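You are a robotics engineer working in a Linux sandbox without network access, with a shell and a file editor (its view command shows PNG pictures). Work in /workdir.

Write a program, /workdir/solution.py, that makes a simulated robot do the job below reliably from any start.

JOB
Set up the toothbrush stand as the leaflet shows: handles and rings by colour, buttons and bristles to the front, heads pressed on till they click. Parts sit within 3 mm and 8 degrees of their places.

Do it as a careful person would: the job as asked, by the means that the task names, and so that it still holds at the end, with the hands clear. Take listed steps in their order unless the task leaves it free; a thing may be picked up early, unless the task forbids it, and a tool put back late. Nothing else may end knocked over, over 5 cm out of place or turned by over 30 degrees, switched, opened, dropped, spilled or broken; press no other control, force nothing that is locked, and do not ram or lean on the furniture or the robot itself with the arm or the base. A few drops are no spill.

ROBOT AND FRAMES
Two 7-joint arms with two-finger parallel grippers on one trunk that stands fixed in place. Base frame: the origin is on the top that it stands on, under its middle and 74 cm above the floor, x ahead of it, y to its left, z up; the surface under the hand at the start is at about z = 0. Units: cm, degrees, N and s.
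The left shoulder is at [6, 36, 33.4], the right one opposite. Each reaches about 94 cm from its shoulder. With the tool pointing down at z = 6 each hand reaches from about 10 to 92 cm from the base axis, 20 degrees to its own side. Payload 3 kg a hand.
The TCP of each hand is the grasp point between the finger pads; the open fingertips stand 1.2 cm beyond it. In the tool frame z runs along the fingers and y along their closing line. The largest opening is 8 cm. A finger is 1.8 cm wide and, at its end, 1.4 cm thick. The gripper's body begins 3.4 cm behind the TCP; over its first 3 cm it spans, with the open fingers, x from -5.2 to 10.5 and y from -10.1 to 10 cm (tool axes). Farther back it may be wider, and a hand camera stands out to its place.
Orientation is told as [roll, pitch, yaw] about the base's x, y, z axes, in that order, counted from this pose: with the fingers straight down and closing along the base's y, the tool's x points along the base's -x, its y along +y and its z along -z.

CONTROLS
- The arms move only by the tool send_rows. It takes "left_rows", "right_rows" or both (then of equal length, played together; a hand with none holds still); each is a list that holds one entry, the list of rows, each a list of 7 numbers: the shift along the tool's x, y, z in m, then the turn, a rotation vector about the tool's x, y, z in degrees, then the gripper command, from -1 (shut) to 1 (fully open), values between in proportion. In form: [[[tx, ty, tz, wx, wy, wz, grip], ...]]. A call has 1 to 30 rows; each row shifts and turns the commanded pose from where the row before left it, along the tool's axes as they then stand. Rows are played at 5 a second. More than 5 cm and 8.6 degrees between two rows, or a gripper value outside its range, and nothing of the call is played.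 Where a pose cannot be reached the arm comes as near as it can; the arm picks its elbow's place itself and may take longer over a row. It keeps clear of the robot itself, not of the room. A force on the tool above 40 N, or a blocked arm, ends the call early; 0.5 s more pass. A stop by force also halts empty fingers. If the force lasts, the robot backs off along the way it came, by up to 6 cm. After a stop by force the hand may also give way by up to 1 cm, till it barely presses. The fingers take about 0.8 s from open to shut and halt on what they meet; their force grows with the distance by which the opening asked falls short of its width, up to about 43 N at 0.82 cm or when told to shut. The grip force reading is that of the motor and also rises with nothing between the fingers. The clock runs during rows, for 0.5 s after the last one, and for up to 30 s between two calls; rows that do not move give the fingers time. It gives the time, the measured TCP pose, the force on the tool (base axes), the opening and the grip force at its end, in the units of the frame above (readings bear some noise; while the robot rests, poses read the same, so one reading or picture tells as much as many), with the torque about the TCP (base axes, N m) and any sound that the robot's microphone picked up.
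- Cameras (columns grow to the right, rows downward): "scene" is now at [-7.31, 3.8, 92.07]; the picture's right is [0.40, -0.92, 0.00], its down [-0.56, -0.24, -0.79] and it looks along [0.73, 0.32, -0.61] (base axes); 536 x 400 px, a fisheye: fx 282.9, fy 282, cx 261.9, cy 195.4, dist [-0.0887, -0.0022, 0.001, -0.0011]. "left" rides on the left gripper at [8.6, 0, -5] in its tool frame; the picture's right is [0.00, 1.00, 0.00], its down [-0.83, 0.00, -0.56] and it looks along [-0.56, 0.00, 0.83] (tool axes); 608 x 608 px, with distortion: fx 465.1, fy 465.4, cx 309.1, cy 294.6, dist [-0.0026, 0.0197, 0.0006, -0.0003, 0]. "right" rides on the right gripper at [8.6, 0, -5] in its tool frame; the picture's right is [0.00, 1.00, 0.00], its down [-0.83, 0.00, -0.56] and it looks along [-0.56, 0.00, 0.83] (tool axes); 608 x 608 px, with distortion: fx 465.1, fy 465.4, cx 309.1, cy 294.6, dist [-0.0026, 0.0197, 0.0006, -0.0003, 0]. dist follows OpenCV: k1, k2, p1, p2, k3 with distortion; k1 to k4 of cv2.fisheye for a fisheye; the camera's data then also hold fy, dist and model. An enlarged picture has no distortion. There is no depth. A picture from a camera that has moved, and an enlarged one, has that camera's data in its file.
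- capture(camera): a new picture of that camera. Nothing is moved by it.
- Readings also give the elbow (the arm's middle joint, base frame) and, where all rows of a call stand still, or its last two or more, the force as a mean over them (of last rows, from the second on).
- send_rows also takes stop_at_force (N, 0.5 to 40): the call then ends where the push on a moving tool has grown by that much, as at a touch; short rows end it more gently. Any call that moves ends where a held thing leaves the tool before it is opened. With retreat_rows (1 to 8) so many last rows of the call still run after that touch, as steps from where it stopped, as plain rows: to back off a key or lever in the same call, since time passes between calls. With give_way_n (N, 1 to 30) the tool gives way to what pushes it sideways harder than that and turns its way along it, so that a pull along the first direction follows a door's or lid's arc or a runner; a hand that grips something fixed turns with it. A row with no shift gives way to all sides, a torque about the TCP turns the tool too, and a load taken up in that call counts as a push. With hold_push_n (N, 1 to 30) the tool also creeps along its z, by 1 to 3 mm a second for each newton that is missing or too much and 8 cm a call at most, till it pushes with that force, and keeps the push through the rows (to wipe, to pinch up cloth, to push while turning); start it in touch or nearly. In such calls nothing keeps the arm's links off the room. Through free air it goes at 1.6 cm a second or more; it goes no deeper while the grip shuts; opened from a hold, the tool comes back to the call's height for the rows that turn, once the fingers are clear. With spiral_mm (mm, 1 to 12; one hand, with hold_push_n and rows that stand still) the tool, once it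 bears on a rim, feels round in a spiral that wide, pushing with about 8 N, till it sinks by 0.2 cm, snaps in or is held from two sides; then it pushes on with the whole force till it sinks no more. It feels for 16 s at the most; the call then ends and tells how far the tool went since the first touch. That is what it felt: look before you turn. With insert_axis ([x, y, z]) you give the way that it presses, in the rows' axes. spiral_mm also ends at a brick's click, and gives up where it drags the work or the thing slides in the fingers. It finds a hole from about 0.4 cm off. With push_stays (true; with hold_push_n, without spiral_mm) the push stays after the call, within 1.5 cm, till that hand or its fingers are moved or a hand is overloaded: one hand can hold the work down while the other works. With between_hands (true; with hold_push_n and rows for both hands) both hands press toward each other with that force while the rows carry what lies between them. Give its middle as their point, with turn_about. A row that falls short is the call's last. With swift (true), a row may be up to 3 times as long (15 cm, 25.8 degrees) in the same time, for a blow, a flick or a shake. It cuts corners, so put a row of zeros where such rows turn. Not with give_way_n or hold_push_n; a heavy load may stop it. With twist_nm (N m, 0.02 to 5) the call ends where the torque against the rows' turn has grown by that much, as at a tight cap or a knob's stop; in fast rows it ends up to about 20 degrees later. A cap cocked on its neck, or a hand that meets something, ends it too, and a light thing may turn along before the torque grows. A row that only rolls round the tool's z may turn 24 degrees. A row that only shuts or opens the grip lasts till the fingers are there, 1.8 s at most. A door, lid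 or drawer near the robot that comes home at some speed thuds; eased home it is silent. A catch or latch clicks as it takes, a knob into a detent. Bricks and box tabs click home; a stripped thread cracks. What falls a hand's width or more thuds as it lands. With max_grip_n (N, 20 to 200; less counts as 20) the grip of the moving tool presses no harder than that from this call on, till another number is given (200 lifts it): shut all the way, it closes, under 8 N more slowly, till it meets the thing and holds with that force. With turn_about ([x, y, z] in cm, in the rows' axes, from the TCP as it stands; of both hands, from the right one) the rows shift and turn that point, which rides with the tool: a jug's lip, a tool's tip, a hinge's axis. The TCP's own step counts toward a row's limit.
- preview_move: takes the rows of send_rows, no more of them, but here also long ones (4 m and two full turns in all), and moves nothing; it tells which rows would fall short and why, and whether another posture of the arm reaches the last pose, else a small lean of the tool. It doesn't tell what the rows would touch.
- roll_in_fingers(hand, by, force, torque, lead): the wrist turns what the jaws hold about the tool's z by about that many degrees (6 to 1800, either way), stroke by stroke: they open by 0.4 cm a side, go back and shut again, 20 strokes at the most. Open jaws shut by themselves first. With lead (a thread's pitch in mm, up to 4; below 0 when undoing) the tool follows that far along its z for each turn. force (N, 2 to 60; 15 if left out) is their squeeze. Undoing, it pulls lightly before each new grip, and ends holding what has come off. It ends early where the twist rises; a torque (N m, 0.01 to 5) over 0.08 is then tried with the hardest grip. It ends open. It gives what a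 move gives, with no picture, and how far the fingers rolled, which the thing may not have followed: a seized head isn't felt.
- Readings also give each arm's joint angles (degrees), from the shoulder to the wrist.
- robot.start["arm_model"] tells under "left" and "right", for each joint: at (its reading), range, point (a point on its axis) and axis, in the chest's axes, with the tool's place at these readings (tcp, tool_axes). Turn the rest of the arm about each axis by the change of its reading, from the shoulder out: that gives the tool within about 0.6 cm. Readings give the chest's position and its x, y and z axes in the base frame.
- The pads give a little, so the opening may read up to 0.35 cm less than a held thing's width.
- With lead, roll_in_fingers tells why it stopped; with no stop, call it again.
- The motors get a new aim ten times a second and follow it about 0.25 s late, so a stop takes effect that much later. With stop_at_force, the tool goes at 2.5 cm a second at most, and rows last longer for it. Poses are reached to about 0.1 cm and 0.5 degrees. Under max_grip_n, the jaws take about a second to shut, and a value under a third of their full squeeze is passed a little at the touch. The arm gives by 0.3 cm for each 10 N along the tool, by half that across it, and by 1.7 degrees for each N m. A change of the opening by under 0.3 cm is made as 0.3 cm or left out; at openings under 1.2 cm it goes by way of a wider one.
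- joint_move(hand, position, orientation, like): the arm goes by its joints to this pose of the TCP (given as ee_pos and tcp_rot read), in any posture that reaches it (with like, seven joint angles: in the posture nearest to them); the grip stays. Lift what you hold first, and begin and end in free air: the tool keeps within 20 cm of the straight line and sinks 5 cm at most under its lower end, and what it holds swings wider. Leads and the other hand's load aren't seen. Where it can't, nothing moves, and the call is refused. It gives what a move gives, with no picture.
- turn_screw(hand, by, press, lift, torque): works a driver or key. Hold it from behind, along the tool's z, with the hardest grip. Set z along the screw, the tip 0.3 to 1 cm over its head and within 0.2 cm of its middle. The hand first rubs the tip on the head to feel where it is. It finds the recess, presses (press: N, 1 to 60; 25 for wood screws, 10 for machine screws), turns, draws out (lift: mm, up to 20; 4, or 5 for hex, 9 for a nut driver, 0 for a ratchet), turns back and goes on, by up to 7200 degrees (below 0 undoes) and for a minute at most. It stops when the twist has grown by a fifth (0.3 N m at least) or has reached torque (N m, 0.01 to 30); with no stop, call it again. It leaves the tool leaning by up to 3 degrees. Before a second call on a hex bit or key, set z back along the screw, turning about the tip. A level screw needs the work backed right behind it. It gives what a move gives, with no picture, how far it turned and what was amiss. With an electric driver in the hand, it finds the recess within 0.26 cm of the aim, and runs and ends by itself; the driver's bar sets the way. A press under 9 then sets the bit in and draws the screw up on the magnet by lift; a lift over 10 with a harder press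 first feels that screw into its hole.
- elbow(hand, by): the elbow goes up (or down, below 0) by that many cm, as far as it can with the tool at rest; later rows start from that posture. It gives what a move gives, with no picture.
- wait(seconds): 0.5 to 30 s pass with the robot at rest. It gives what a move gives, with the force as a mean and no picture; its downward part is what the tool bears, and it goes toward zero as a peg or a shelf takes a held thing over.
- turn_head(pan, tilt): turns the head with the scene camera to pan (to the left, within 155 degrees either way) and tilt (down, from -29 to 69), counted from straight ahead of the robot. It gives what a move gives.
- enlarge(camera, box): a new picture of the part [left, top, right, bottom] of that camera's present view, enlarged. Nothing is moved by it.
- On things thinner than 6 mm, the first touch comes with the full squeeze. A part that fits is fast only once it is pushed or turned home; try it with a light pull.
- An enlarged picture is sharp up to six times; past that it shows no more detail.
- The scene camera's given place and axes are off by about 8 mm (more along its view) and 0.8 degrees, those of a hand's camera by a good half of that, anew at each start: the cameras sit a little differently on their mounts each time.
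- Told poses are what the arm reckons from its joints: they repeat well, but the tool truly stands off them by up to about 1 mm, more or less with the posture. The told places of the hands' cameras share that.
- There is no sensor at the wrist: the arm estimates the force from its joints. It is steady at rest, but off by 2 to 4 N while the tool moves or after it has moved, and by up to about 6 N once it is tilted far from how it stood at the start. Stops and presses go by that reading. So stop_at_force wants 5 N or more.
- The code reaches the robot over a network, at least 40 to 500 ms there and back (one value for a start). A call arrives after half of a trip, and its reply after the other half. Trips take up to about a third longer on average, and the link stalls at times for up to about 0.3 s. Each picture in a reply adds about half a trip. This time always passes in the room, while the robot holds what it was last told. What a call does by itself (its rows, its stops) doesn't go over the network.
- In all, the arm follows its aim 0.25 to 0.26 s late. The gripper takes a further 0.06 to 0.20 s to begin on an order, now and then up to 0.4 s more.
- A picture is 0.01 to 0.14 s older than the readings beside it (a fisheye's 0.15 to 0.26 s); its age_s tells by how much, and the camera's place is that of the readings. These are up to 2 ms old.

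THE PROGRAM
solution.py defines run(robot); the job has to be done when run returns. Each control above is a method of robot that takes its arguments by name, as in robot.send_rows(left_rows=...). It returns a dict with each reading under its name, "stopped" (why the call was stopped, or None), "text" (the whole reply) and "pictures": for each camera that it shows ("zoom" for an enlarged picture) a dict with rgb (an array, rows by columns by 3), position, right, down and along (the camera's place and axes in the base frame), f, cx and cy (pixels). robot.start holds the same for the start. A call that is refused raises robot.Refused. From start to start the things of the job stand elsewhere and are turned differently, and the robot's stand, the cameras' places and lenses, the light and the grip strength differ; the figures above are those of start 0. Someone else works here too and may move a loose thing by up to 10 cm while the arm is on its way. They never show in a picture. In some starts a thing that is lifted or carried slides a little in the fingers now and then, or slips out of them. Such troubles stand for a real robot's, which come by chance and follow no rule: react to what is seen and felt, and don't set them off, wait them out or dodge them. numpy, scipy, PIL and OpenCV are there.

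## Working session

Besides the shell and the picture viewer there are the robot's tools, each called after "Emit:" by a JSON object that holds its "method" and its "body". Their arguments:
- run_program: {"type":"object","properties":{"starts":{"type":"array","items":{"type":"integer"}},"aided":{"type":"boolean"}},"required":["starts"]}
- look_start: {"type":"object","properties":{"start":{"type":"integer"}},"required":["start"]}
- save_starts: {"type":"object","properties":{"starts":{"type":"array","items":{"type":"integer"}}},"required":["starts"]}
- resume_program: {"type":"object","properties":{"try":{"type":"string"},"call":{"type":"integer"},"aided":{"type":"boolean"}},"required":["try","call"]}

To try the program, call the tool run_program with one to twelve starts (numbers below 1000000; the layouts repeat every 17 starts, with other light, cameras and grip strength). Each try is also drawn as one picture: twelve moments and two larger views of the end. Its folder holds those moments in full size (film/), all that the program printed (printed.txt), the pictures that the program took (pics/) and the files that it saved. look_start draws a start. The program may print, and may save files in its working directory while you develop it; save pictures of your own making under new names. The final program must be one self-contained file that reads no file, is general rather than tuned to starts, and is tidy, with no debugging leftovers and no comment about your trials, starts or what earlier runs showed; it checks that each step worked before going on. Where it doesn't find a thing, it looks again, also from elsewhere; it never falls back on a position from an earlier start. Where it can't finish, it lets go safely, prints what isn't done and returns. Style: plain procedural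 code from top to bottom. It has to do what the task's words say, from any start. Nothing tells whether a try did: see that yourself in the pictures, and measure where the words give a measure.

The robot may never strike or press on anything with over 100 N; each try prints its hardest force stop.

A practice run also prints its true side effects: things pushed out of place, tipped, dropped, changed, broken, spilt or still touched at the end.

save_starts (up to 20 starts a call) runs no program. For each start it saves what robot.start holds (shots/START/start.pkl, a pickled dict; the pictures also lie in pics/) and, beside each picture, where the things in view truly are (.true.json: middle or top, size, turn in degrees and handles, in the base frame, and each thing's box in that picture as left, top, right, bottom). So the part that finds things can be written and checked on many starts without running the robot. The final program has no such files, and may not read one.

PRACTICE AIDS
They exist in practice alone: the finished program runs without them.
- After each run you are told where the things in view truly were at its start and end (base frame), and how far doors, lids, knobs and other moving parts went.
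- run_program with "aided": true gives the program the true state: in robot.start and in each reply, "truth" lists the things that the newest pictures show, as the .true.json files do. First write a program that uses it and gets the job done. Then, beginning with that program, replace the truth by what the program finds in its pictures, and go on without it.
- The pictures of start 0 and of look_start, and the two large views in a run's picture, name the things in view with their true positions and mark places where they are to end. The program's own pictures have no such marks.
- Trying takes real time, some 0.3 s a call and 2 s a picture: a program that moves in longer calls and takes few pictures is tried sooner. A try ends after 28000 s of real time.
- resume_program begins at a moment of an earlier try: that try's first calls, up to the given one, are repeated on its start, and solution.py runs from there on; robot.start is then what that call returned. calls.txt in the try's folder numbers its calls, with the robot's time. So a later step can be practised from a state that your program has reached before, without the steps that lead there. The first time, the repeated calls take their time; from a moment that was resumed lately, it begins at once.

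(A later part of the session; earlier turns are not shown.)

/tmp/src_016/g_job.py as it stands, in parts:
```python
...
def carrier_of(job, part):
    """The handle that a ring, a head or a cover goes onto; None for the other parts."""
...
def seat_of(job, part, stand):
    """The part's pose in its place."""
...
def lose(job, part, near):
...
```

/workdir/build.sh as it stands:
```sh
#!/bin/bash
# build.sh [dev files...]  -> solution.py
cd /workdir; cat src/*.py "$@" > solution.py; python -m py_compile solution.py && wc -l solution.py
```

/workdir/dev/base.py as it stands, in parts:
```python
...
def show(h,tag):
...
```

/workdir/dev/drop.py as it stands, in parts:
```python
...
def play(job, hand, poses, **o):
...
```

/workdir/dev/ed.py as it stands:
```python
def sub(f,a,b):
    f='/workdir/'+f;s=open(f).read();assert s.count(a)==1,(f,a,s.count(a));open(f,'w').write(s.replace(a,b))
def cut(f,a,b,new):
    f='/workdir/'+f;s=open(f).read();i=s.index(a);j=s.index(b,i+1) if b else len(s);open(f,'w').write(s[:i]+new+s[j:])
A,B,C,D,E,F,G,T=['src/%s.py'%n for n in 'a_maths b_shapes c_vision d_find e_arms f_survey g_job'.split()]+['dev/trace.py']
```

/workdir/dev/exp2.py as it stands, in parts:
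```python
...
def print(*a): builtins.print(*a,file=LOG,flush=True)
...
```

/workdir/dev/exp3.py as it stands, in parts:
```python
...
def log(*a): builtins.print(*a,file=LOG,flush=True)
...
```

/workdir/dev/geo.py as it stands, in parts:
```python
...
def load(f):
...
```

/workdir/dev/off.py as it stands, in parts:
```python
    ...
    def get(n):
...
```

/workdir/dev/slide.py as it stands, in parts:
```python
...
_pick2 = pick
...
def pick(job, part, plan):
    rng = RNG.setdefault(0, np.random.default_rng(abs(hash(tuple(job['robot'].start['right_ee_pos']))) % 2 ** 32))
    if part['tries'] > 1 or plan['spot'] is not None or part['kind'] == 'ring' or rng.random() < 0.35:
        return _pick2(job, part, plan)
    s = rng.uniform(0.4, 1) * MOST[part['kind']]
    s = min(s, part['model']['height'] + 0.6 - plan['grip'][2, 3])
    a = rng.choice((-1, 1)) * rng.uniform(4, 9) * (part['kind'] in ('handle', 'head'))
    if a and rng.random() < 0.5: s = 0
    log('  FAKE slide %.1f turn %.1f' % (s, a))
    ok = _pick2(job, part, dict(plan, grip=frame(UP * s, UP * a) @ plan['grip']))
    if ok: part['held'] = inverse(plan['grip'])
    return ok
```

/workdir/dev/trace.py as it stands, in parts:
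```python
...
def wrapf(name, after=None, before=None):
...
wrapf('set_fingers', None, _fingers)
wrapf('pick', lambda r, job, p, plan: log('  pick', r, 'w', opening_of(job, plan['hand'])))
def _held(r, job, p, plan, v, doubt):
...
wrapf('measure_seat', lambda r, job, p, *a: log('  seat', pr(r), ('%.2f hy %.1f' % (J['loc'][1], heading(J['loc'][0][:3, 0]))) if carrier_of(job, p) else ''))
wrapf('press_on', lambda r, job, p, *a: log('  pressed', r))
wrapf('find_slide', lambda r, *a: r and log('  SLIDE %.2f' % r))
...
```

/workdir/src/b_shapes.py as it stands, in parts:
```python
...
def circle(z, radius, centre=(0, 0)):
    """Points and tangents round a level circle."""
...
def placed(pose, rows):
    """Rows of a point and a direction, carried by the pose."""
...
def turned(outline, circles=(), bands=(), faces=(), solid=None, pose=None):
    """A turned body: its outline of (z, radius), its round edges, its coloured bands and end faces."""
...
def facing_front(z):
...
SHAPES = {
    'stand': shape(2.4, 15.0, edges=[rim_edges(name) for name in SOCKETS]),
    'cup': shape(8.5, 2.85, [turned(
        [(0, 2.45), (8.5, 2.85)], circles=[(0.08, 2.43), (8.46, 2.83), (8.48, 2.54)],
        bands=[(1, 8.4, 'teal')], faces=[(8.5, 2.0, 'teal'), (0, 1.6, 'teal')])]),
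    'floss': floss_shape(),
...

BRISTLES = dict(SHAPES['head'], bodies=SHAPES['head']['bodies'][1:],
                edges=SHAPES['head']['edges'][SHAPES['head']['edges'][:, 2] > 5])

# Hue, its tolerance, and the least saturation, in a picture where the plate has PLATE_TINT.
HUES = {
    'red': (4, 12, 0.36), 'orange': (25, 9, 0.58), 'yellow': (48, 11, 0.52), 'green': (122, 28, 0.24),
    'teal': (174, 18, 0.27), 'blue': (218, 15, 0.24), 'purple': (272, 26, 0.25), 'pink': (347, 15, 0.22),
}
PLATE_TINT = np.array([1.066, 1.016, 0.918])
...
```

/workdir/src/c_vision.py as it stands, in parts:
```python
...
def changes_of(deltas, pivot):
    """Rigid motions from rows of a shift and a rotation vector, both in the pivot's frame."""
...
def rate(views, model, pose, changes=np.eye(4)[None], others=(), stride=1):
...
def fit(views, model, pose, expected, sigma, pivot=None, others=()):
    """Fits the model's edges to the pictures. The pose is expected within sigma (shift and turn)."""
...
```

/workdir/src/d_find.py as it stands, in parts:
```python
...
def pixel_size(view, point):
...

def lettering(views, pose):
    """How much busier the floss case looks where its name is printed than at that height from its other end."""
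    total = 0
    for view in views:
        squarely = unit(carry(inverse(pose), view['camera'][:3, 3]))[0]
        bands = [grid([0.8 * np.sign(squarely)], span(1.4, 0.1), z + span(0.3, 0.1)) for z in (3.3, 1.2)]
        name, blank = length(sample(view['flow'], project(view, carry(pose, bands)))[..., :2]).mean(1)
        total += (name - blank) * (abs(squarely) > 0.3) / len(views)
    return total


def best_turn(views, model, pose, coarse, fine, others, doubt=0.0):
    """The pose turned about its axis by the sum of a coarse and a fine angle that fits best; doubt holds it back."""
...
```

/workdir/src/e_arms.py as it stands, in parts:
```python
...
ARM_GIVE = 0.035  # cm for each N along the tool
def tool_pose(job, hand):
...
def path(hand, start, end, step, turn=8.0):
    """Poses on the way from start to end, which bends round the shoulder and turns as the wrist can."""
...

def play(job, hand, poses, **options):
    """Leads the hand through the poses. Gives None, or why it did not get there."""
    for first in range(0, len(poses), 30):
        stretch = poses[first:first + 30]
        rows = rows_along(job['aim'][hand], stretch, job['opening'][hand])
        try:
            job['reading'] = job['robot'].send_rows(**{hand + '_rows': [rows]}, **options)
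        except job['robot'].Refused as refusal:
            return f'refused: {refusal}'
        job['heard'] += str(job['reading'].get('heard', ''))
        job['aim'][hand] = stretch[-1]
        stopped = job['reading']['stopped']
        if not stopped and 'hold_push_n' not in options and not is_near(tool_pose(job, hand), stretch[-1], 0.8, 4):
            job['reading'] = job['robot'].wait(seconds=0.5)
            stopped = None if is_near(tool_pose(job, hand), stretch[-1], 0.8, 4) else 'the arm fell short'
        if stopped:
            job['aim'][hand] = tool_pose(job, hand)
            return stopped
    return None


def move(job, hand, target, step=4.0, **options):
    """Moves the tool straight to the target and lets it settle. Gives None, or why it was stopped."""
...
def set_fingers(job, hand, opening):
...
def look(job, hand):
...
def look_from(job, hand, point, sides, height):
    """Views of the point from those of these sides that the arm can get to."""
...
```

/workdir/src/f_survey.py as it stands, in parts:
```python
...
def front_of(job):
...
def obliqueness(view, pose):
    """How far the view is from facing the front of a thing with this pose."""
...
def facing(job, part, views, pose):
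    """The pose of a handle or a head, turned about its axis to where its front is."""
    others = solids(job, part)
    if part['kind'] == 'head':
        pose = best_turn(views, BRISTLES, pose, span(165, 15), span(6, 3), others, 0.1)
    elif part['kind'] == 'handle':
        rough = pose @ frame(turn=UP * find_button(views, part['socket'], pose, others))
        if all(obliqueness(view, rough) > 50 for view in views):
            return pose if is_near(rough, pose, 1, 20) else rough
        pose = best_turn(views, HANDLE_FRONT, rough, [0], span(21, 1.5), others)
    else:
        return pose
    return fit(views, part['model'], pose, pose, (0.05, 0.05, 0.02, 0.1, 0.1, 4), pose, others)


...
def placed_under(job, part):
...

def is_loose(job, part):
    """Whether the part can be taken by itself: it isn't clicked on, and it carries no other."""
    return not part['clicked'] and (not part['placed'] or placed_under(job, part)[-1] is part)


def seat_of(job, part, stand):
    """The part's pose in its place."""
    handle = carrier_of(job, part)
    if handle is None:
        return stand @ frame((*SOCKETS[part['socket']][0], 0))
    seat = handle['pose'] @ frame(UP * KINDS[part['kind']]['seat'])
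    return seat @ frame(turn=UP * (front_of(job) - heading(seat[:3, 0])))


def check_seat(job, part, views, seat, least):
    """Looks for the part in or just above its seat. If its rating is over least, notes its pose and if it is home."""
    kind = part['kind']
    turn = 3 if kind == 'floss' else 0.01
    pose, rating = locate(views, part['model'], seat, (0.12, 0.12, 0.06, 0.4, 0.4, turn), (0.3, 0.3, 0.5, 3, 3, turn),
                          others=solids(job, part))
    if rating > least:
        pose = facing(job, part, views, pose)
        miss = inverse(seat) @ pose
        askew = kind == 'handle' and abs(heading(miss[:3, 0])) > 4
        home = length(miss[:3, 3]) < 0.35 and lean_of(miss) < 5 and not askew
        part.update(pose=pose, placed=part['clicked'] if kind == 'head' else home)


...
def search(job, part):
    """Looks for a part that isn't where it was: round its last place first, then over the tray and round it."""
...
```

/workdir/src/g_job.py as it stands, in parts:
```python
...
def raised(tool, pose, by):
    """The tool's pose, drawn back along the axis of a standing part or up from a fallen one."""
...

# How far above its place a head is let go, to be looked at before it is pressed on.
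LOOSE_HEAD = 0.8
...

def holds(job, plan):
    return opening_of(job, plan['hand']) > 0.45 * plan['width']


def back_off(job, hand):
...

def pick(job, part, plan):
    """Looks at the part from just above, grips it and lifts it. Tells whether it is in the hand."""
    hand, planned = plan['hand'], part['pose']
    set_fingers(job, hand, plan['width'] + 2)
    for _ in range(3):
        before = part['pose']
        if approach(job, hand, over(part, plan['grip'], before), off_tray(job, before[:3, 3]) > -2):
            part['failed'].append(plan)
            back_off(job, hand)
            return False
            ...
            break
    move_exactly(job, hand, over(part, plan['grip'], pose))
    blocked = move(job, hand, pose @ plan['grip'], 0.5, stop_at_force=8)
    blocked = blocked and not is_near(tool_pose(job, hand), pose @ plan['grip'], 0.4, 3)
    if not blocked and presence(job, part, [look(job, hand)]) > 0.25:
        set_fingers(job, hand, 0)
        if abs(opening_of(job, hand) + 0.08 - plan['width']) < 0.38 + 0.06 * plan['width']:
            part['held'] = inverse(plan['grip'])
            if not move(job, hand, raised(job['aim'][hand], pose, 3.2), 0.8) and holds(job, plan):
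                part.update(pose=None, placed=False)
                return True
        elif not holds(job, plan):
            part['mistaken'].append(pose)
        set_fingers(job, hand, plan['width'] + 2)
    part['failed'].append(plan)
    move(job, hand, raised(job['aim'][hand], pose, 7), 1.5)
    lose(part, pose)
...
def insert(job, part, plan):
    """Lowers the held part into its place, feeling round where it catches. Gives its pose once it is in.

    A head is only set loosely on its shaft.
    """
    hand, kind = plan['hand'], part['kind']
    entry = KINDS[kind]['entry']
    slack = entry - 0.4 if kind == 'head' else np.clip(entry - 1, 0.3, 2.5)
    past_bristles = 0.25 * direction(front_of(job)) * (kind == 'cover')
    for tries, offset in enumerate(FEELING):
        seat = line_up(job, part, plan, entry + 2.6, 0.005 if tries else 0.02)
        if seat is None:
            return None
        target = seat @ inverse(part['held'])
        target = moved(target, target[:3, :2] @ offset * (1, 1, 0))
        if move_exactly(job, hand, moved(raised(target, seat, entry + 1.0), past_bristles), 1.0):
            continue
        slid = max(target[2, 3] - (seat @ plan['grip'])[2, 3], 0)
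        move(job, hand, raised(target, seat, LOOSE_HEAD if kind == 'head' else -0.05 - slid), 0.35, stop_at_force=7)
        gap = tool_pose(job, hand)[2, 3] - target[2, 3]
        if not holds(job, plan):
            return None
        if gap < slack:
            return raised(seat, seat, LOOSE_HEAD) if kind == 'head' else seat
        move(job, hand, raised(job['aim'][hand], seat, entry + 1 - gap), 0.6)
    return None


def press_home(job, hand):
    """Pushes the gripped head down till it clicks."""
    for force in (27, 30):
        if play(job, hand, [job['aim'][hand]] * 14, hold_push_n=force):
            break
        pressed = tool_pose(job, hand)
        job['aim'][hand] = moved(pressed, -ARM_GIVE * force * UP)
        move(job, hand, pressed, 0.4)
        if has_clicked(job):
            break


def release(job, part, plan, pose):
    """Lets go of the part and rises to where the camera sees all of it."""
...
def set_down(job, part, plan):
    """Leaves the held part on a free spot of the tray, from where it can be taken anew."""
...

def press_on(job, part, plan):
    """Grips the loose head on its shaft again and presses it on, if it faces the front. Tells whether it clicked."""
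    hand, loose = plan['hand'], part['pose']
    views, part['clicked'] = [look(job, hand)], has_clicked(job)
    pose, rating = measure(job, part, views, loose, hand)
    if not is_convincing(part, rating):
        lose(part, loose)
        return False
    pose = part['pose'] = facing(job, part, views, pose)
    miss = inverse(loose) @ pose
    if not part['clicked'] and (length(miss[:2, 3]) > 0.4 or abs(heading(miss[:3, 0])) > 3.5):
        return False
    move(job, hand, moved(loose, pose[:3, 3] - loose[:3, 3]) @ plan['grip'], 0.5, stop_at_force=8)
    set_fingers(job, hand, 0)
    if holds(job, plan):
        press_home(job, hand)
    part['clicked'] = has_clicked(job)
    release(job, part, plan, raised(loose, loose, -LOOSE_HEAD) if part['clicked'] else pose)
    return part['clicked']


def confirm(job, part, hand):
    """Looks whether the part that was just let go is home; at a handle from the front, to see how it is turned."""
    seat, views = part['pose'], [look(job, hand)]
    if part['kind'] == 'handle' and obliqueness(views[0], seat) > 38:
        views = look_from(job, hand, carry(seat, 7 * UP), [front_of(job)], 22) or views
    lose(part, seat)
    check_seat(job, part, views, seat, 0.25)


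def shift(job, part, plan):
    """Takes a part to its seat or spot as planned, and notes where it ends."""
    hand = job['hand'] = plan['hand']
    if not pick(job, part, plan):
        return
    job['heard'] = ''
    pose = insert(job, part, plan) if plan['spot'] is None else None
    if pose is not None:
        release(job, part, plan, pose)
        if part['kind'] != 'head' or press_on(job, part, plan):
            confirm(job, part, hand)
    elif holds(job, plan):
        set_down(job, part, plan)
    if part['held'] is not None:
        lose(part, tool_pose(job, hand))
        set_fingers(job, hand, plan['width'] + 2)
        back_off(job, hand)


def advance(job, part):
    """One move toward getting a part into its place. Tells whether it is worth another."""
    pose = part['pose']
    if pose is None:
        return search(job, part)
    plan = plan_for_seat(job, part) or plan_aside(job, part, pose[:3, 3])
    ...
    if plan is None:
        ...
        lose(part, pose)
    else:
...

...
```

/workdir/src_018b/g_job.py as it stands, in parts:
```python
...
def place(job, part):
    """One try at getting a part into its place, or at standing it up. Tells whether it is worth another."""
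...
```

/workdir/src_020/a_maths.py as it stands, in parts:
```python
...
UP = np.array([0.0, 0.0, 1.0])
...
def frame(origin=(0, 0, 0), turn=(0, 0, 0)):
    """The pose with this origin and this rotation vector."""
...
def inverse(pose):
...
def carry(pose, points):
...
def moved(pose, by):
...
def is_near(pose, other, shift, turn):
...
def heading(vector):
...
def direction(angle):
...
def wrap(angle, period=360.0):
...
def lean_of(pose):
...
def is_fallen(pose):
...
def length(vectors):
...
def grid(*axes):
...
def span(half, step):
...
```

```bash
cd /workdir && cat > dev/turns.py <<'EOF'
exec(open('/workdir/dev/off.py').read())
import re
from collections import defaultdict
S=defaultdict(list)
for d in sorted(glob.glob('/workdir/runs/0[12][0-9]_*')):
    no=int(os.path.basename(d)[:3])
    if not os.path.exists(d+'/looks.pkl') or no>=22 and no<=24: continue
    L=pickle.load(open(d+'/looks.pkl','rb'));cur=None;pre=None;fake=False;lk=None
    def rel(n,kind):
        r=L[n-1];T=r['truth']['things'] if isinstance(r['truth'],dict) else r['truth']
        T=[t for t in T if kind in t['name'] and 'centre' in t]
        if not T: return None
        t=min(T,key=lambda t:length(np.array(t['centre'])-r['tool'][:3,3]))
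        if length(np.array(t['centre'])[:2]-r['tool'][:2,3])>1.2 or t['tilt']>8: return None
        return t['yaw']-heading(r['tool'][:3,1]),t['centre'][2]-r['tool'][2,3],t['tilt']
    for l in open(d+'/log.txt'):
        m=re.search(r' == (.*?) (AGAIN)?$',l)
        if m: cur=m.group(1);pre=None;fake=False
        if 'FAKE' in l or 'DROP' in l: fake=True
        m=re.search(r'(pre|held)#(\d+)',l)
        if not m or not cur or fake or int(m.group(2))>len(L): continue
        kind=cur.split()[-1];x=rel(int(m.group(2)),kind)
        if m.group(1)=='pre': pre=x
        elif pre and x:
            S[kind].append((wrap(x[0]-pre[0]),x[1]-pre[1],x[2],os.path.basename(d),cur));pre=None
for k,v in S.items():
    a=np.array([abs(x[0]) for x in v]);print(k,len(v),'turn pct 50/90: %.1f %.1f'%tuple(np.percentile(a,(50,90))))
    print('    ',[(round(x[0]),round(x[1],1),x[2],x[3][-8:]) for x in v if (abs(x[0])>2.9 and k!='ring') or abs(x[1])>.3])
EOF
python dev/turns.py
```

```text
cup 89 turn pct 50/90: 0.1 0.5
     [(-1, np.float64(-0.8), 0, 'start224'), (-4, np.float64(-2.2), 2, 'start240')]
floss 42 turn pct 50/90: 0.4 0.6
     [(1, np.float64(-1.7), 0, 'start224'), (0, np.float64(-1.4), 0, 'start240'), (0, np.float64(-1.9), 0, 'start305')]
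pump 44 turn pct 50/90: 0.1 0.5
     [(-3, np.float64(-1.3), 1, 'start201'), (-2, np.float64(-1.9), 1, 'start302')]
pot 42 turn pct 50/90: 0.0 0.3
     []
timer 42 turn pct 50/90: 0.2 0.6
     []
handle 108 turn pct 50/90: 0.3 0.6
     [(1, np.float64(-0.4), 1, '_start10'), (-3, np.float64(-0.0), 0, 'start202'), (4, np.float64(-0.1), 0, 'start206'), (-2, np.float64(-1.3), 0, 'start305'), (5, np.float64(-0.0), 0, 'start315')]
ring 109 turn pct 50/90: 0.2 2.2
     []
head 33 turn pct 50/90: 0.2 0.6
     [(-5, np.float64(-0.1), 1, 'start302')]
cover 93 turn pct 50/90: 0.1 0.4
     []
```

```bash
cd /workdir && cp -r src src_022 && sed -n '/^def insert/,/^def release/p;/^def confirm/,/^def advance/p' src_020/g_job.py; sed -n '/^def insert/,/^def release/p' runs/021_start300/solution.py | diff - <(sed -n '/^def insert/,/^def release/p' src_020/g_job.py)
```

```text
def insert(job, part, plan):
    """Lowers the held part into its place, feeling round where it catches. Gives its pose once it is home."""
    hand, kind = plan['hand'], part['kind']
    entry = KINDS[kind]['entry']
    past_bristles = 0.25 * direction(front_of(job)) * (kind == 'cover')
    for tries, offset in enumerate(FEELING):
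        seat = line_up(job, part, plan, entry + 2.1, 0.005 if tries else 0.02)
        if seat is None:
            return None
        target = seat @ inverse(part['held'])
        target = moved(target, target[:3, :2] @ offset * (1, 1, 0))
        if move_exactly(job, hand, moved(raised(target, seat, entry + 1.0), past_bristles), 1.0):
            continue
        job['heard'] = ''
        move(job, hand, raised(target, seat, -0.05), 0.35, stop_at_force=7)
        gap = tool_pose(job, hand)[2, 3] - target[2, 3]
        if not holds(job, plan):
            return None
        part['clicked'] = kind == 'head' and gap < 1.4 and press_home(job, hand)
        if part['clicked'] or (kind != 'head' and gap < np.clip(entry - 1, 0.3, 2.5)):
            return seat
        move(job, hand, raised(job['aim'][hand], seat, entry + 1 - gap), 0.6)
    return None


def release(job, part, plan, pose):
```

```bash
cd /workdir && python - <<'EOF'
exec(open('dev/ed.py').read())
sub(B,'''BRISTLES = dict(SHAPES['head'], bodies=SHAPES['head']['bodies'][1:],
                edges=SHAPES['head']['edges'][SHAPES['head']['edges'][:, 2] > 5])
''','''BRISTLES = dict(SHAPES['head'], bodies=SHAPES['head']['bodies'][1:],
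                edges=SHAPES['head']['edges'][SHAPES['head']['edges'][:, 2] > 5])

# A head as it looks from nearby, where the tips of its nine tufts show.
NEAR_HEAD = dict(SHAPES['head'], edges=np.vstack([SHAPES['head']['edges']] + [
    placed(facing_front(6.29), circle(0.89, 0.11, centre))
    for centre in [(0, 0)] + [0.38 * direction(angle) for angle in range(0, 360, 45)]]))
''')
sub(D,'''def lettering(''','''def find_tufts(views, pose, others):
    """A head's pose, turned by a little to fit: first the tips of its tufts are found, then it is swung about them."""
    changes = changes_of(grid(span(0.16, 0.04), span(0.2, 0.04), span(0.12, 0.06), [0], [0], span(15, 3)), pose)
    pose = changes[rate(views, NEAR_HEAD, pose, changes, others).argmax()] @ pose
    tips = pose @ frame((0.9, 0, 6.3))
    pose = fit(views, NEAR_HEAD, pose, pose, (0.05, 0.05, 0.05, 0.5, 0.5, 1), tips, others)
    changes = changes_of(grid([0], [0], [0], span(2, 0.5), [0], span(12, 1.5)), tips)
    pose = changes[rate(views, NEAR_HEAD, pose, changes, others).argmax()] @ pose
    return fit(views, NEAR_HEAD, pose, pose, (0.05, 0.05, 0.05, 0.5, 0.5, 3), tips, others)


def lettering(''')
sub(F,'''        pose = best_turn(views, BRISTLES, pose, span(165, 15), span(6, 3), others, 0.1)
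''','''        if not is_on_shaft(job, part, pose):
            pose = best_turn(views, BRISTLES, pose, span(165, 15), span(6, 3), others, 0.1)
        near = [view for view in views if pixel_size(view, pose[:3, 3]) < 0.048 and obliqueness(view, pose) < 65]
        if near and not is_fallen(pose):
            return pose @ frame(turn=UP * heading((inverse(pose) @ find_tufts(near, pose, others))[:3, 0]))
''')
cut(F,'def is_loose(','def seat_of(','''def is_on_shaft(job, part, pose):
    """Whether a part with this pose is a head that sits on its handle. It clings there even before it has clicked."""
    if part['kind'] != 'head' or not carrier_of(job, part)['placed']:
        return False
    return is_near(pose, seat_of(job, part, job['stand']), 2, 181)


def is_loose(job, part):
    """Whether the part can be taken by itself: it doesn't cling to a handle, and it carries no other."""
    return not is_on_shaft(job, part, part['pose']) and (not part['placed'] or placed_under(job, part)[-1] is part)


''')
sub(F,'''    """The part's pose in its place."""''','''    """The part's pose in its place; on a handle it faces midway between that handle's front and the stand's."""''')
sub(F,"frame(turn=UP * (front_of(job) - heading(seat[:3, 0])))","frame(turn=UP * wrap(front_of(job) - heading(seat[:3, 0])) / 2)")
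sub(F,'''        askew = kind == 'handle' and abs(heading(miss[:3, 0])) > 4
        home = length(miss[:3, 3]) < 0.35 and lean_of(miss) < 5 and not askew
        part.update(pose=pose, placed=part['clicked'] if kind == 'head' else home)
''','''        askew = abs(heading(miss[:3, 0])) > dict(handle=3.5, head=6.5).get(kind, 180)
        home = part['clicked'] if kind == 'head' else length(miss[:3, 3]) < 0.35 and lean_of(miss) < 5
        part.update(pose=pose, placed=home and not askew)
''')
cut(G,'# How far above its place a head','def holds(','\n')
sub(G,'''def pick(job, part, plan):
    """Looks at the part from just above, grips it and lifts it. Tells whether it is in the hand."""''','''def pick(job, part, plan, rise):
    """Looks at the part from just above, grips it and lifts it by rise. Tells whether it is in the hand."""''')
sub(G,"raised(job['aim'][hand], pose, 3.2), 0.8)","raised(job['aim'][hand], pose, rise), 0.8)")
sub(G,'''    """Lowers the held part into its place, feeling round where it catches. Gives its pose once it is in.

    A head is only set loosely on its shaft.
    """
''','''    """Lowers the held part into its place, feeling round where it catches. Gives that place once the part is in."""
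''')
sub(G,"slack = entry - 0.4 if","slack = entry - 0.45 if")
sub(G,"LOOSE_HEAD if kind == 'head' else -0.05 - slid","-0.05 - slid")
sub(G,"return raised(seat, seat, LOOSE_HEAD) if kind == 'head' else seat","return seat")
cut(G,'def press_home(','def release(','''def turn_on_shaft(job, part, plan):
    """Turns a gripped head halfway to the front, as its handle turns along. Gives its place."""
    pose, seat = job['aim'][plan['hand']] @ part['held'], seat_of(job, part, job['stand'])
    turn = heading((inverse(pose) @ seat)[:3, 0]) / 2
    move(job, plan['hand'], pose @ frame(turn=UP * turn) @ plan['grip'], 0.5)
    return seat


def press_home(job, part, hand):
    """Pushes the gripped head straight down till it has clicked."""
    for force in (27, 30):
        if part['clicked'] or 'snap' in job['heard'] or 'click' in job['heard']:
            break
        aim = job['aim'][hand]
        if not play(job, hand, [aim] * 14, hold_push_n=force, insert_axis=(-aim[2, :3]).tolist()):
            pressed = tool_pose(job, hand)
            job['aim'][hand] = moved(pressed, -ARM_GIVE * force * UP)
            move(job, hand, pressed, 0.4)
    part['clicked'] |= 'snap' in job['heard'] or 'click' in job['heard']


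''')
cut(G,'def press_on(','def confirm(','')
cut(G,'def confirm(','def advance(','''def confirm(job, part, hand):
    """Looks whether the part that was just let go is home; from the front, where it matters how it is turned."""
    seat, views = part['pose'], [look(job, hand)]
    if part['kind'] in ('handle', 'head') and obliqueness(views[0], seat) > 38:
        views = look_from(job, hand, carry(seat, UP * part['model']['height'] / 2), [front_of(job)], 22) or views
    lose(part, seat)
    check_seat(job, part, views, seat, 0.25)


def shift(job, part, plan):
    """Takes a part to its seat or spot as planned, and notes where it ends. A head is never lifted off its shaft."""
    hand = job['hand'] = plan['hand']
    clings = is_on_shaft(job, part, part['pose'])
    if not pick(job, part, plan, 0 if clings else 3.2):
        return
    job['heard'], seat = '', None
    if clings or plan['spot'] is None:
        seat = turn_on_shaft(job, part, plan) if clings else insert(job, part, plan)
    if seat is not None:
        if part['kind'] == 'head':
            press_home(job, part, hand)
        release(job, part, plan, seat)
        confirm(job, part, hand)
    elif holds(job, plan):
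        set_down(job, part, plan)
    if part['held'] is not None:
        lose(part, tool_pose(job, hand))
        set_fingers(job, hand, plan['width'] + 2)
        back_off(job, hand)


''')
sub(T,"wrapf('pick', lambda r, job, p, plan:","wrapf('pick', lambda r, job, p, plan, rise:")
sub(T,"wrapf('press_on', lambda r, job, p, *a: log('  pressed', r))","wrapf('press_home', lambda r, job, p, *a: log('  pressed', p['clicked']))\nwrapf('turn_on_shaft', lambda r, *a: log('  TURNED ON SHAFT'))")
s=open('dev/slide.py').read().replace('def pick(job, part, plan):','def pick(job, part, plan, rise):').replace('_pick2(job, part, plan)','_pick2(job, part, plan, rise)').replace("@ plan['grip']))","@ plan['grip']), rise)");open('dev/slide.py','w').write(s)
EOF
grep -n "pick" dev/drop.py dev/slide.py; grep -n "heard" src/*.py; sed -n '/^FEELING/,/^def back_off/p' src/g_job.py; python dev/thead.py | grep -v "False False"
```

```text
dev/slide.py:4:_pick2 = pick
dev/slide.py:7:def pick(job, part, plan, rise):
dev/slide.py:10:        return _pick2(job, part, plan, rise)
dev/slide.py:16:    ok = _pick2(job, part, dict(plan, grip=frame(UP * s, UP * a) @ plan['grip']), rise)
src/e_arms.py:80:        job['heard'] += str(job['reading'].get('heard', ''))
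src/g_job.py:333:        if part['clicked'] or 'snap' in job['heard'] or 'click' in job['heard']:
src/g_job.py:340:    part['clicked'] |= 'snap' in job['heard'] or 'click' in job['heard']
src/g_job.py:385:    job['heard'], seat = '', None
src/g_job.py:452:    job = dict(robot=robot, reading=robot.start, heard='', hand='left', stand=None, stands={}, mount={}, balance={},
FEELING = ((0, 0), (0, 0), (0.2, 0), (-0.2, 0), (0, 0.2), (0, -0.2), (0.4, 0), (-0.4, 0))


def holds(job, plan):
    return opening_of(job, plan['hand']) > 0.45 * plan['width']


def back_off(job, hand):
tray 0 23 median [0.1 0.2 0.2] sd 0.5  >3: 0 of 69  max 1.0 spread>2: 0 rating 0.53 min 0.29
tray 15 6 median [0.4 0.3 0.2] sd 0.7  >3: 3 of 18  max 8.7 spread>2: 0 rating 0.56 min 0.47
tray 25 15 median [-0.   0.  -0.1] sd 0.6  >3: 0 of 45  max 1.0 spread>2: 0 rating 0.51 min 0.40
tray 35 6 median [-0.2 -0.4 -0.1] sd 0.6  >3: 3 of 18  max 5.3 spread>2: 1 rating 0.51 min 0.46
shaft 0 17 median [ 0.1 -0.1 -0. ] sd 0.3  >3: 0 of 51  max 0.9 spread>2: 0 rating 0.56 min 0.40
shaft 15 7 median [-1.  -1.2  2.1] sd 1.0  >3: 3 of 21  max 8.0 spread>2: 3 rating 0.50 min 0.38
shaft 25 19 median [0.3 0.2 0.6] sd 1.6  >3: 11 of 57  max 8.7 spread>2: 3 rating 0.47 min 0.36
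shaft 35 8 median [-0.2 -0.4  0.3] sd 1.0  >3: 4 of 24  max 9.9 spread>2: 1 rating 0.52 min 0.36
018_start201 85 blue head 25 False True [ 3.4 -0.5 -1.1]
018_start203 78 red head 35 True False [-5.3 -4.2 -3.1]
018_start203 81 red head 35 True True [-9.9 -0.7  0.8]
018_start204 77 blue head 15 True False [-8.7 -8.7 -8.7]
020_start242 95 green head 15 False True [-2.5 -2.4  5.6]
021_start301 72 green head 15 False True [-1.1 -1.   8. ]
021_start309 79 blue head 25 False True [-4.7 -0.3 -0.4]
022_start320 86 green head 1 False True [6.8 7.3 7.5]
022_start321 87 green head 1 False True [7.5 7.5 7.9]
022_start321 102 blue head 35 False True [6.3 7.8 7.5]
022_start323 91 blue head 25 False True [6.8 6.9 7.3]
022_start323 92 blue head 25 False True [8.7 8.5 8.5]
022_start330 86 green head 15 False True [6.4 2.8 2.6]
022_start333 97 blue head 1 False True [-9.2 -9.2 -9. ]
```

```bash
cd /workdir && python - <<'EOF'
exec(open('dev/ed.py').read())
sub(F,'''    """The part's pose in its place; on a handle it faces midway between that handle's front and the stand's."""''','''    """The part's pose in its place."""''')
sub(F,"frame(turn=UP * wrap(front_of(job) - heading(seat[:3, 0])) / 2)","frame(turn=UP * (front_of(job) - heading(seat[:3, 0])))")
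sub(F,"dict(handle=3.5, head=6.5)","dict(handle=4, head=6.5)")
sub(E,'''def play(job''','''def note(job, reading):
    """Keeps the robot's newest reading, and whether it has heard a click."""
    job['reading'] = reading
    job['click'] |= any(sound in str(reading.get('heard')) for sound in ('snap', 'click'))


def play(job''')
sub(E,"job['reading'] = job['robot'].send_rows(**{hand + '_rows': [rows]}, **options)","note(job, job['robot'].send_rows(**{hand + '_rows': [rows]}, **options))")
sub(E,"        job['heard'] += str(job['reading'].get('heard', ''))\n","")
sub(E,"job['reading'] = job['robot'].wait(seconds=0.5)","note(job, job['robot'].wait(seconds=0.5))")
cut(G,'def press_home(','def release(','''def press_home(job, hand):
    """Pushes the gripped head straight down till it has clicked. Tells whether it has."""
    for force in (27, 30):
        aim = job['aim'][hand]
        if job['click'] or play(job, hand, [aim] * 14, hold_push_n=force, insert_axis=(-aim[2, :3]).tolist()):
            break
        pressed = tool_pose(job, hand)
        job['aim'][hand] = moved(pressed, -ARM_GIVE * force * UP)
        move(job, hand, pressed, 0.4)
    return job['click']


''')
sub(G,"    job['heard'], seat = '', None\n","    job['click'], seat = False, None\n")
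sub(G,'''        if part['kind'] == 'head':
            press_home(job, part, hand)
''','''        if part['kind'] == 'head' and not part['clicked']:
            part['clicked'] = press_home(job, hand)
''')
sub(G,"heard='', hand","click=False, hand")
sub(T,"wrapf('press_home', lambda r, job, p, *a: log('  pressed', p['clicked']))","wrapf('press_home', lambda r, *a: log('  pressed', r))")
sub('dev/off.py',"heard=''","click=False")
EOF
cat > /tmp/cfg_heads.py <<'EOF'
EOF
sed -i 's/rng.uniform(4, 9)/rng.uniform(3, 10)/' dev/slide.py; ./build.sh dev/trace.py dev/slide.py
```

```text
1996 solution.py
```

Emit:
{"method": "run_program", "body": {"starts": [340,341,342,343,347,355], "aided": true}}

```text
start 340: the program ran to its end; ended at 772 s after 532 calls; force stops 0; side effects: none; picture: runs/025_start340/film.png
truly, at the start (base frame, cm): toothbrush handle middle [41.6, -25.5, 8.4], turned 90.0 degrees; marker ring middle [60.1, -18.0, 1.3], turned 90.0 degrees; travel cover middle [52.6, 23.0, 5.9], turned 90.0 degrees; toothbrush handle middle [41.6, -18.5, 8.4], turned 90.0 degrees; marker ring middle [60.1, -31.0, 1.3], turned 90.0 degrees; travel cover middle [52.6, 29.8, 5.9], turned 90.0 degrees; toothbrush handle middle [41.6, -32.5, 8.4], turned 90.0 degrees; marker ring middle [60.1, -24.5, 1.3], turned 90.0 degrees; travel cover middle [52.6, 36.6, 5.9], turned 90.0 degrees; rinsing cup middle [41.6, 24.0, 5.2], turned 90.0 degrees; rinsing cup middle [41.6, 35.0, 5.2], turned 90.0 degrees; toothpaste pump middle [61.6, 35.0, 7.7], turned 90.0 degrees; sand timer middle [60.6, 17.0, 5.2], turned 90.0 degrees; dental pick pot middle [60.6, 8.0, 4.1], turned 90.0 degrees; floss case middle [60.6, -3.0, 3.2], turned 90.0 degrees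; brush head middle [51.7, -31.0, 4.4], turned 90.0 degrees
truly, at the end (base frame, cm): toothbrush handle middle [48.8, -9.0, 9.8], turned 85.0 degrees; marker ring middle [48.8, -9.0, 15.1], turned 86.0 degrees; travel cover middle [48.8, 2.9, 18.5], turned 105.0 degrees; toothbrush handle middle [48.7, -3.0, 9.8], turned 87.0 degrees; marker ring middle [48.7, -3.0, 15.1], turned 135.0 degrees; travel cover middle [48.8, -2.9, 18.5], turned 105.0 degrees; toothbrush handle middle [48.7, 3.0, 9.8], turned 90.0 degrees; marker ring middle [48.7, 3.0, 15.1], turned 106.0 degrees; travel cover middle [48.7, -8.9, 18.5], turned 45.0 degrees; rinsing cup middle [42.5, -8.5, 6.6], turned 90.0 degrees; rinsing cup middle [42.5, -1.0, 6.6], turned 90.0 degrees; toothpaste pump middle [42.4, 6.2, 9.1], turned 90.0 degrees; sand timer middle [48.7, 8.3, 6.6], turned 120.0 degrees; dental pick pot middle [48.7, 13.5, 5.5], turned 90.0 degrees; floss case middle [42.4, 12.9, 4.6], turned 90.0 degrees; brush head middle [48.8, -3.0, 19.0], turned 89.0 degrees
The stand is set up.

start 341: the program ran to its end; ended at 1002 s after 517 calls; force stops 0; side effects: none; picture: runs/025_start341/film.png
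truly, at the start (base frame, cm): toothbrush handle middle [41.6, -25.5, 8.4], turned 90.0 degrees; marker ring middle [60.1, -18.0, 1.3], turned 90.0 degrees; travel cover middle [52.6, 23.0, 5.9], turned 90.0 degrees; toothbrush handle middle [41.6, -18.5, 8.4], turned 90.0 degrees; marker ring middle [60.1, -31.0, 1.3], turned 90.0 degrees; travel cover middle [52.6, 29.8, 5.9], turned 90.0 degrees; toothbrush handle middle [41.6, -32.5, 8.4], turned 90.0 degrees; marker ring middle [60.1, -24.5, 1.3], turned 90.0 degrees; travel cover middle [52.6, 36.6, 5.9], turned 90.0 degrees; rinsing cup middle [41.6, 24.0, 5.2], turned 90.0 degrees; rinsing cup middle [41.6, 35.0, 5.2], turned 90.0 degrees; toothpaste pump middle [61.6, 35.0, 7.7], turned 90.0 degrees; sand timer middle [60.6, 17.0, 5.2], turned 90.0 degrees; dental pick pot middle [60.6, 8.0, 4.1], turned 90.0 degrees; floss case middle [60.6, -3.0, 3.2], turned 90.0 degrees; brush head middle [51.7, -31.0, 4.4], turned 90.0 degrees
truly, at the end (base frame, cm): toothbrush handle middle [48.8, -9.0, 9.8], turned 90.0 degrees; marker ring middle [48.8, -9.0, 15.1], turned 90.0 degrees; travel cover middle [48.7, -3.0, 18.5], turned 105.0 degrees; toothbrush handle middle [48.8, -2.9, 9.8], turned 91.0 degrees; marker ring middle [48.8, -2.9, 15.1], turned 135.0 degrees; travel cover middle [48.8, -8.9, 18.5], turned 60.0 degrees; toothbrush handle middle [48.8, 3.0, 9.8], turned 91.0 degrees; marker ring middle [48.8, 3.0, 15.1], turned 107.0 degrees; travel cover middle [48.7, 3.0, 18.5], turned 90.0 degrees; rinsing cup middle [42.6, -8.5, 6.6], turned 90.0 degrees; rinsing cup middle [42.5, -0.9, 6.6], turned 90.0 degrees; toothpaste pump middle [42.4, 6.2, 9.1], turned 90.0 degrees; sand timer middle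 [48.7, 8.3, 6.6], turned 120.0 degrees; dental pick pot middle [48.7, 13.6, 5.5], turned 90.0 degrees; floss case middle [42.5, 12.8, 4.6], turned 90.0 degrees; brush head middle [48.9, -2.9, 19.0], turned 90.0 degrees
The stand is set up.

start 342: the program ran to its end; ended at 903 s after 518 calls; force stops 0; side effects: none; picture: runs/025_start342/film.png
truly, at the start (base frame, cm): toothbrush handle middle [41.6, -25.5, 8.4], turned 90.0 degrees; marker ring middle [60.1, -18.0, 1.3], turned 90.0 degrees; travel cover middle [52.6, 23.0, 5.9], turned 90.0 degrees; toothbrush handle middle [41.6, -18.5, 8.4], turned 90.0 degrees; marker ring middle [60.1, -31.0, 1.3], turned 90.0 degrees; travel cover middle [52.6, 29.8, 5.9], turned 90.0 degrees; toothbrush handle middle [41.6, -32.5, 8.4], turned 90.0 degrees; marker ring middle [60.1, -24.5, 1.3], turned 90.0 degrees; travel cover middle [52.6, 36.6, 5.9], turned 90.0 degrees; rinsing cup middle [41.6, 24.0, 5.2], turned 90.0 degrees; rinsing cup middle [41.6, 35.0, 5.2], turned 90.0 degrees; toothpaste pump middle [61.6, 35.0, 7.7], turned 90.0 degrees; sand timer middle [60.6, 17.0, 5.2], turned 90.0 degrees; dental pick pot middle [60.6, 8.0, 4.1], turned 90.0 degrees; floss case middle [60.6, -3.0, 3.2], turned 90.0 degrees; brush head middle [51.7, -31.0, 4.4], turned 90.0 degrees
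truly, at the end (base frame, cm): toothbrush handle middle [48.7, -9.0, 9.8], turned 92.0 degrees; marker ring middle [48.7, -9.0, 15.1], turned 91.0 degrees; travel cover middle [48.7, 2.9, 18.5], turned 105.0 degrees; toothbrush handle middle [48.8, -3.0, 9.8], turned 94.0 degrees; marker ring middle [48.7, -3.0, 15.1], turned 139.0 degrees; travel cover middle [48.7, -9.0, 18.5], turned 60.0 degrees; toothbrush handle middle [48.7, 3.0, 9.8], turned 91.0 degrees; marker ring middle [48.7, 3.0, 15.1], turned 106.0 degrees; travel cover middle [48.8, -3.1, 18.5], turned 91.0 degrees; rinsing cup middle [42.6, -8.5, 6.6], turned 90.0 degrees; rinsing cup middle [42.5, -1.0, 6.6], turned 90.0 degrees; toothpaste pump middle [42.5, 6.1, 9.1], turned 90.0 degrees; sand timer middle [48.7, 8.4, 6.6], turned 120.0 degrees; dental pick pot middle [48.7, 13.5, 5.5], turned 90.0 degrees; floss case middle [42.6, 12.9, 4.6], turned 90.0 degrees; brush head middle [48.8, -9.0, 19.0], turned 89.0 degrees
The stand is set up.

start 343: the program ran to its end; ended at 827 s after 583 calls; force stops 0; side effects: none; picture: runs/025_start343/film.png
truly, at the start (base frame, cm): toothbrush handle middle [41.6, -25.5, 8.4], turned 90.0 degrees; marker ring middle [60.1, -18.0, 1.3], turned 90.0 degrees; travel cover middle [52.6, 23.0, 5.9], turned 90.0 degrees; toothbrush handle middle [41.6, -18.5, 8.4], turned 90.0 degrees; marker ring middle [60.1, -31.0, 1.3], turned 90.0 degrees; travel cover middle [52.6, 29.8, 5.9], turned 90.0 degrees; toothbrush handle middle [41.6, -32.5, 8.4], turned 90.0 degrees; marker ring middle [60.1, -24.5, 1.3], turned 90.0 degrees; travel cover middle [52.6, 36.6, 5.9], turned 90.0 degrees; rinsing cup middle [41.6, 24.0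, 5.2], turned 90.0 degrees; rinsing cup middle [41.6, 35.0, 5.2], turned 90.0 degrees; toothpaste pump middle [61.6, 35.0, 7.7], turned 90.0 degrees; sand timer middle [60.6, 17.0, 5.2], turned 90.0 degrees; dental pick pot middle [60.6, 8.0, 4.1], turned 90.0 degrees; floss case middle [60.6, -3.0, 3.2], turned 90.0 degrees; brush head middle [51.7, -31.0, 4.4], turned 90.0 degrees
truly, at the end (base frame, cm): toothbrush handle middle [48.8, -9.0, 9.8], turned 94.0 degrees; marker ring middle [48.7, -9.0, 15.1], turned 92.0 degrees; travel cover middle [48.8, 2.9, 18.5], turned 105.0 degrees; toothbrush handle middle [48.8, -3.0, 9.8], turned 95.0 degrees; marker ring middle [48.8, -3.1, 15.1], turned 140.0 degrees; travel cover middle [48.8, -9.0, 18.5], turned 60.0 degrees; toothbrush handle middle [48.8, 3.0, 9.8], turned 94.0 degrees; marker ring middle [48.8, 3.0, 15.1], turned 109.0 degrees; travel cover middle [48.8, -3.0, 18.5], turned 90.0 degrees; rinsing cup middle [42.5, -8.5, 6.6], turned 90.0 degrees; rinsing cup middle [42.6, -0.9, 6.6], turned 90.0 degrees; toothpaste pump middle [42.5, 6.1, 9.1], turned 88.0 degrees; sand timer middle [48.6, 8.4, 6.6], turned 120.0 degrees; dental pick pot middle [48.6, 13.5, 5.5], turned 90.0 degrees; floss case middle [42.5, 12.8, 4.6], turned 90.0 degrees; brush head middle [48.8, -9.0, 19.0], turned 85.0 degrees
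The stand is set up.

start 347: the program ran to its end; ended at 1016 s after 592 calls; force stops 0; side effects: none; picture: runs/025_start347/film.png
truly, at the start (base frame, cm): toothbrush handle middle [41.6, -35.5, 8.4], turned 90.0 degrees; marker ring middle [60.1, -28.0, 1.3], turned 90.0 degrees; travel cover middle [52.6, 13.0, 5.9], turned 90.0 degrees; toothbrush handle middle [41.6, -28.5, 8.4], turned 90.0 degrees; marker ring middle [60.1, -41.0, 1.3], turned 90.0 degrees; travel cover middle [52.6, 19.8, 5.9], turned 90.0 degrees; toothbrush handle middle [41.6, -42.5, 8.4], turned 90.0 degrees; marker ring middle [60.1, -34.5, 1.3], turned 90.0 degrees; travel cover middle [52.6, 26.6, 5.9], turned 90.0 degrees; rinsing cup middle [41.6, 14.0, 5.2], turned 90.0 degrees; rinsing cup middle [41.6, 25.0, 5.2], turned 90.0 degrees; toothpaste pump middle [61.6, 25.0, 7.7], turned 90.0 degrees; sand timer middle [60.6, 7.0, 5.2], turned 90.0 degrees; dental pick pot middle [60.6, -2.0, 4.1], turned 90.0 degrees; floss case middle [60.6, -13.0, 3.2], turned 90.0 degrees; brush head middle [51.7, -41.0, 4.4], turned 90.0 degrees
truly, at the end (base frame, cm): toothbrush handle middle [48.7, -19.0, 9.8], turned 86.0 degrees; marker ring middle [48.7, -19.0, 15.1], turned 87.0 degrees; travel cover middle [48.8, -12.9, 18.5], turned 116.0 degrees; toothbrush handle middle [48.8, -13.0, 9.8], turned 86.0 degrees; marker ring middle [48.8, -13.0, 15.1], turned 116.0 degrees; travel cover middle [48.8, -7.0, 18.5], turned 105.0 degrees; toothbrush handle middle [48.8, -7.0, 9.8], turned 91.0 degrees; marker ring middle [48.7, -7.0, 15.1], turned 91.0 degrees; travel cover middle [48.7, -18.9, 18.5], turned 60.0 degrees; rinsing cup middle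 [42.6, -18.4, 6.6], turned 106.0 degrees; rinsing cup middle [42.5, -11.0, 6.6], turned 105.0 degrees; toothpaste pump middle [42.5, -3.8, 9.1], turned 90.0 degrees; sand timer middle [48.7, -1.6, 6.6], turned 135.0 degrees; dental pick pot middle [48.7, 3.4, 5.5], turned 90.0 degrees; floss case middle [42.5, 2.7, 4.6], turned 90.0 degrees; brush head middle [48.9, -7.0, 19.0], turned 90.0 degrees
The stand is set up.

start 355: the program ran to its end; ended at 1028 s after 637 calls; force stops 0; side effects: none; picture: runs/025_start355/film.png
truly, at the start (base frame, cm): toothbrush handle middle [18.5, -12.1, 8.4], turned 45.0 degrees; travel cover middle [60.5, 14.4, 5.9], turned 45.0 degrees; toothbrush handle middle [23.4, -7.1, 8.4], turned 45.0 degrees; travel cover middle [65.3, 19.2, 5.9], turned 45.0 degrees; toothbrush handle middle [13.5, -17.0, 8.4], turned 45.0 degrees; travel cover middle [70.1, 24.0, 5.9], turned 45.0 degrees; rinsing cup middle [53.5, 22.9, 5.2], turned 45.0 degrees; rinsing cup middle [61.2, 30.7, 5.2], turned 45.0 degrees; toothpaste pump middle [75.4, 16.5, 7.7], turned 45.0 degrees; sand timer middle [61.9, 4.5, 5.2], turned 45.0 degrees; dental pick pot middle [55.6, -1.8, 4.1], turned 45.0 degrees; floss case middle [47.8, -9.6, 3.2], turned 45.0 degrees; toothbrush stand middle [41.1, 4.2, 2.8], turned 45.0 degrees; toothbrush board middle [45.0, 0.3, 1.3], turned 45.0 degrees; toothbrush leaflet middle [29.5, 30.5, 13.3], turned 48.0 degrees; teal t-shirt middle [77.2, 41.1, 3.2], its own corners (two of the hem, then the upper outer ends) [[82.5, 47.0, 0.1], [78.0, 41.3, 0.1], [66.8, 44.6, 0.1], [86.5, 39.6, 0.1]], the middle of its top edge [69.7, 36.8, 0.5], 21% lying open
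truly, at the end (base frame, cm): toothbrush handle middle [35.2, -5.5, 9.8], turned 44.0 degrees; marker ring middle [35.2, -5.4, 15.1], turned 44.0 degrees; travel cover middle [43.6, 3.1, 18.5], turned 15.0 degrees; toothbrush handle middle [39.4, -1.2, 9.8], turned 49.0 degrees; marker ring middle [39.4, -1.3, 15.1], turned 61.0 degrees; travel cover middle [39.4, -1.3, 18.5], turned 13.0 degrees; toothbrush handle middle [43.6, 3.1, 9.8], turned 45.0 degrees; marker ring middle [43.7, 3.1, 15.1], turned 75.0 degrees; travel cover middle [35.2, -5.5, 18.5], turned 0.0 degrees; rinsing cup middle [31.2, -0.7, 6.6], turned 15.0 degrees; rinsing cup middle [36.5, 4.6, 6.6], turned -41.0 degrees; toothpaste pump middle [41.4, 9.6, 9.1], turned 45.0 degrees; sand timer middle [47.4, 6.9, 6.6], turned -76.0 degrees; dental pick pot middle [51.1, 10.5, 5.5], turned 45.0 degrees; floss case middle [46.1, 14.3, 4.6], turned 45.0 degrees; brush head middle [35.2, -5.5, 19.0], turned 45.0 degrees
The stand is set up.
```

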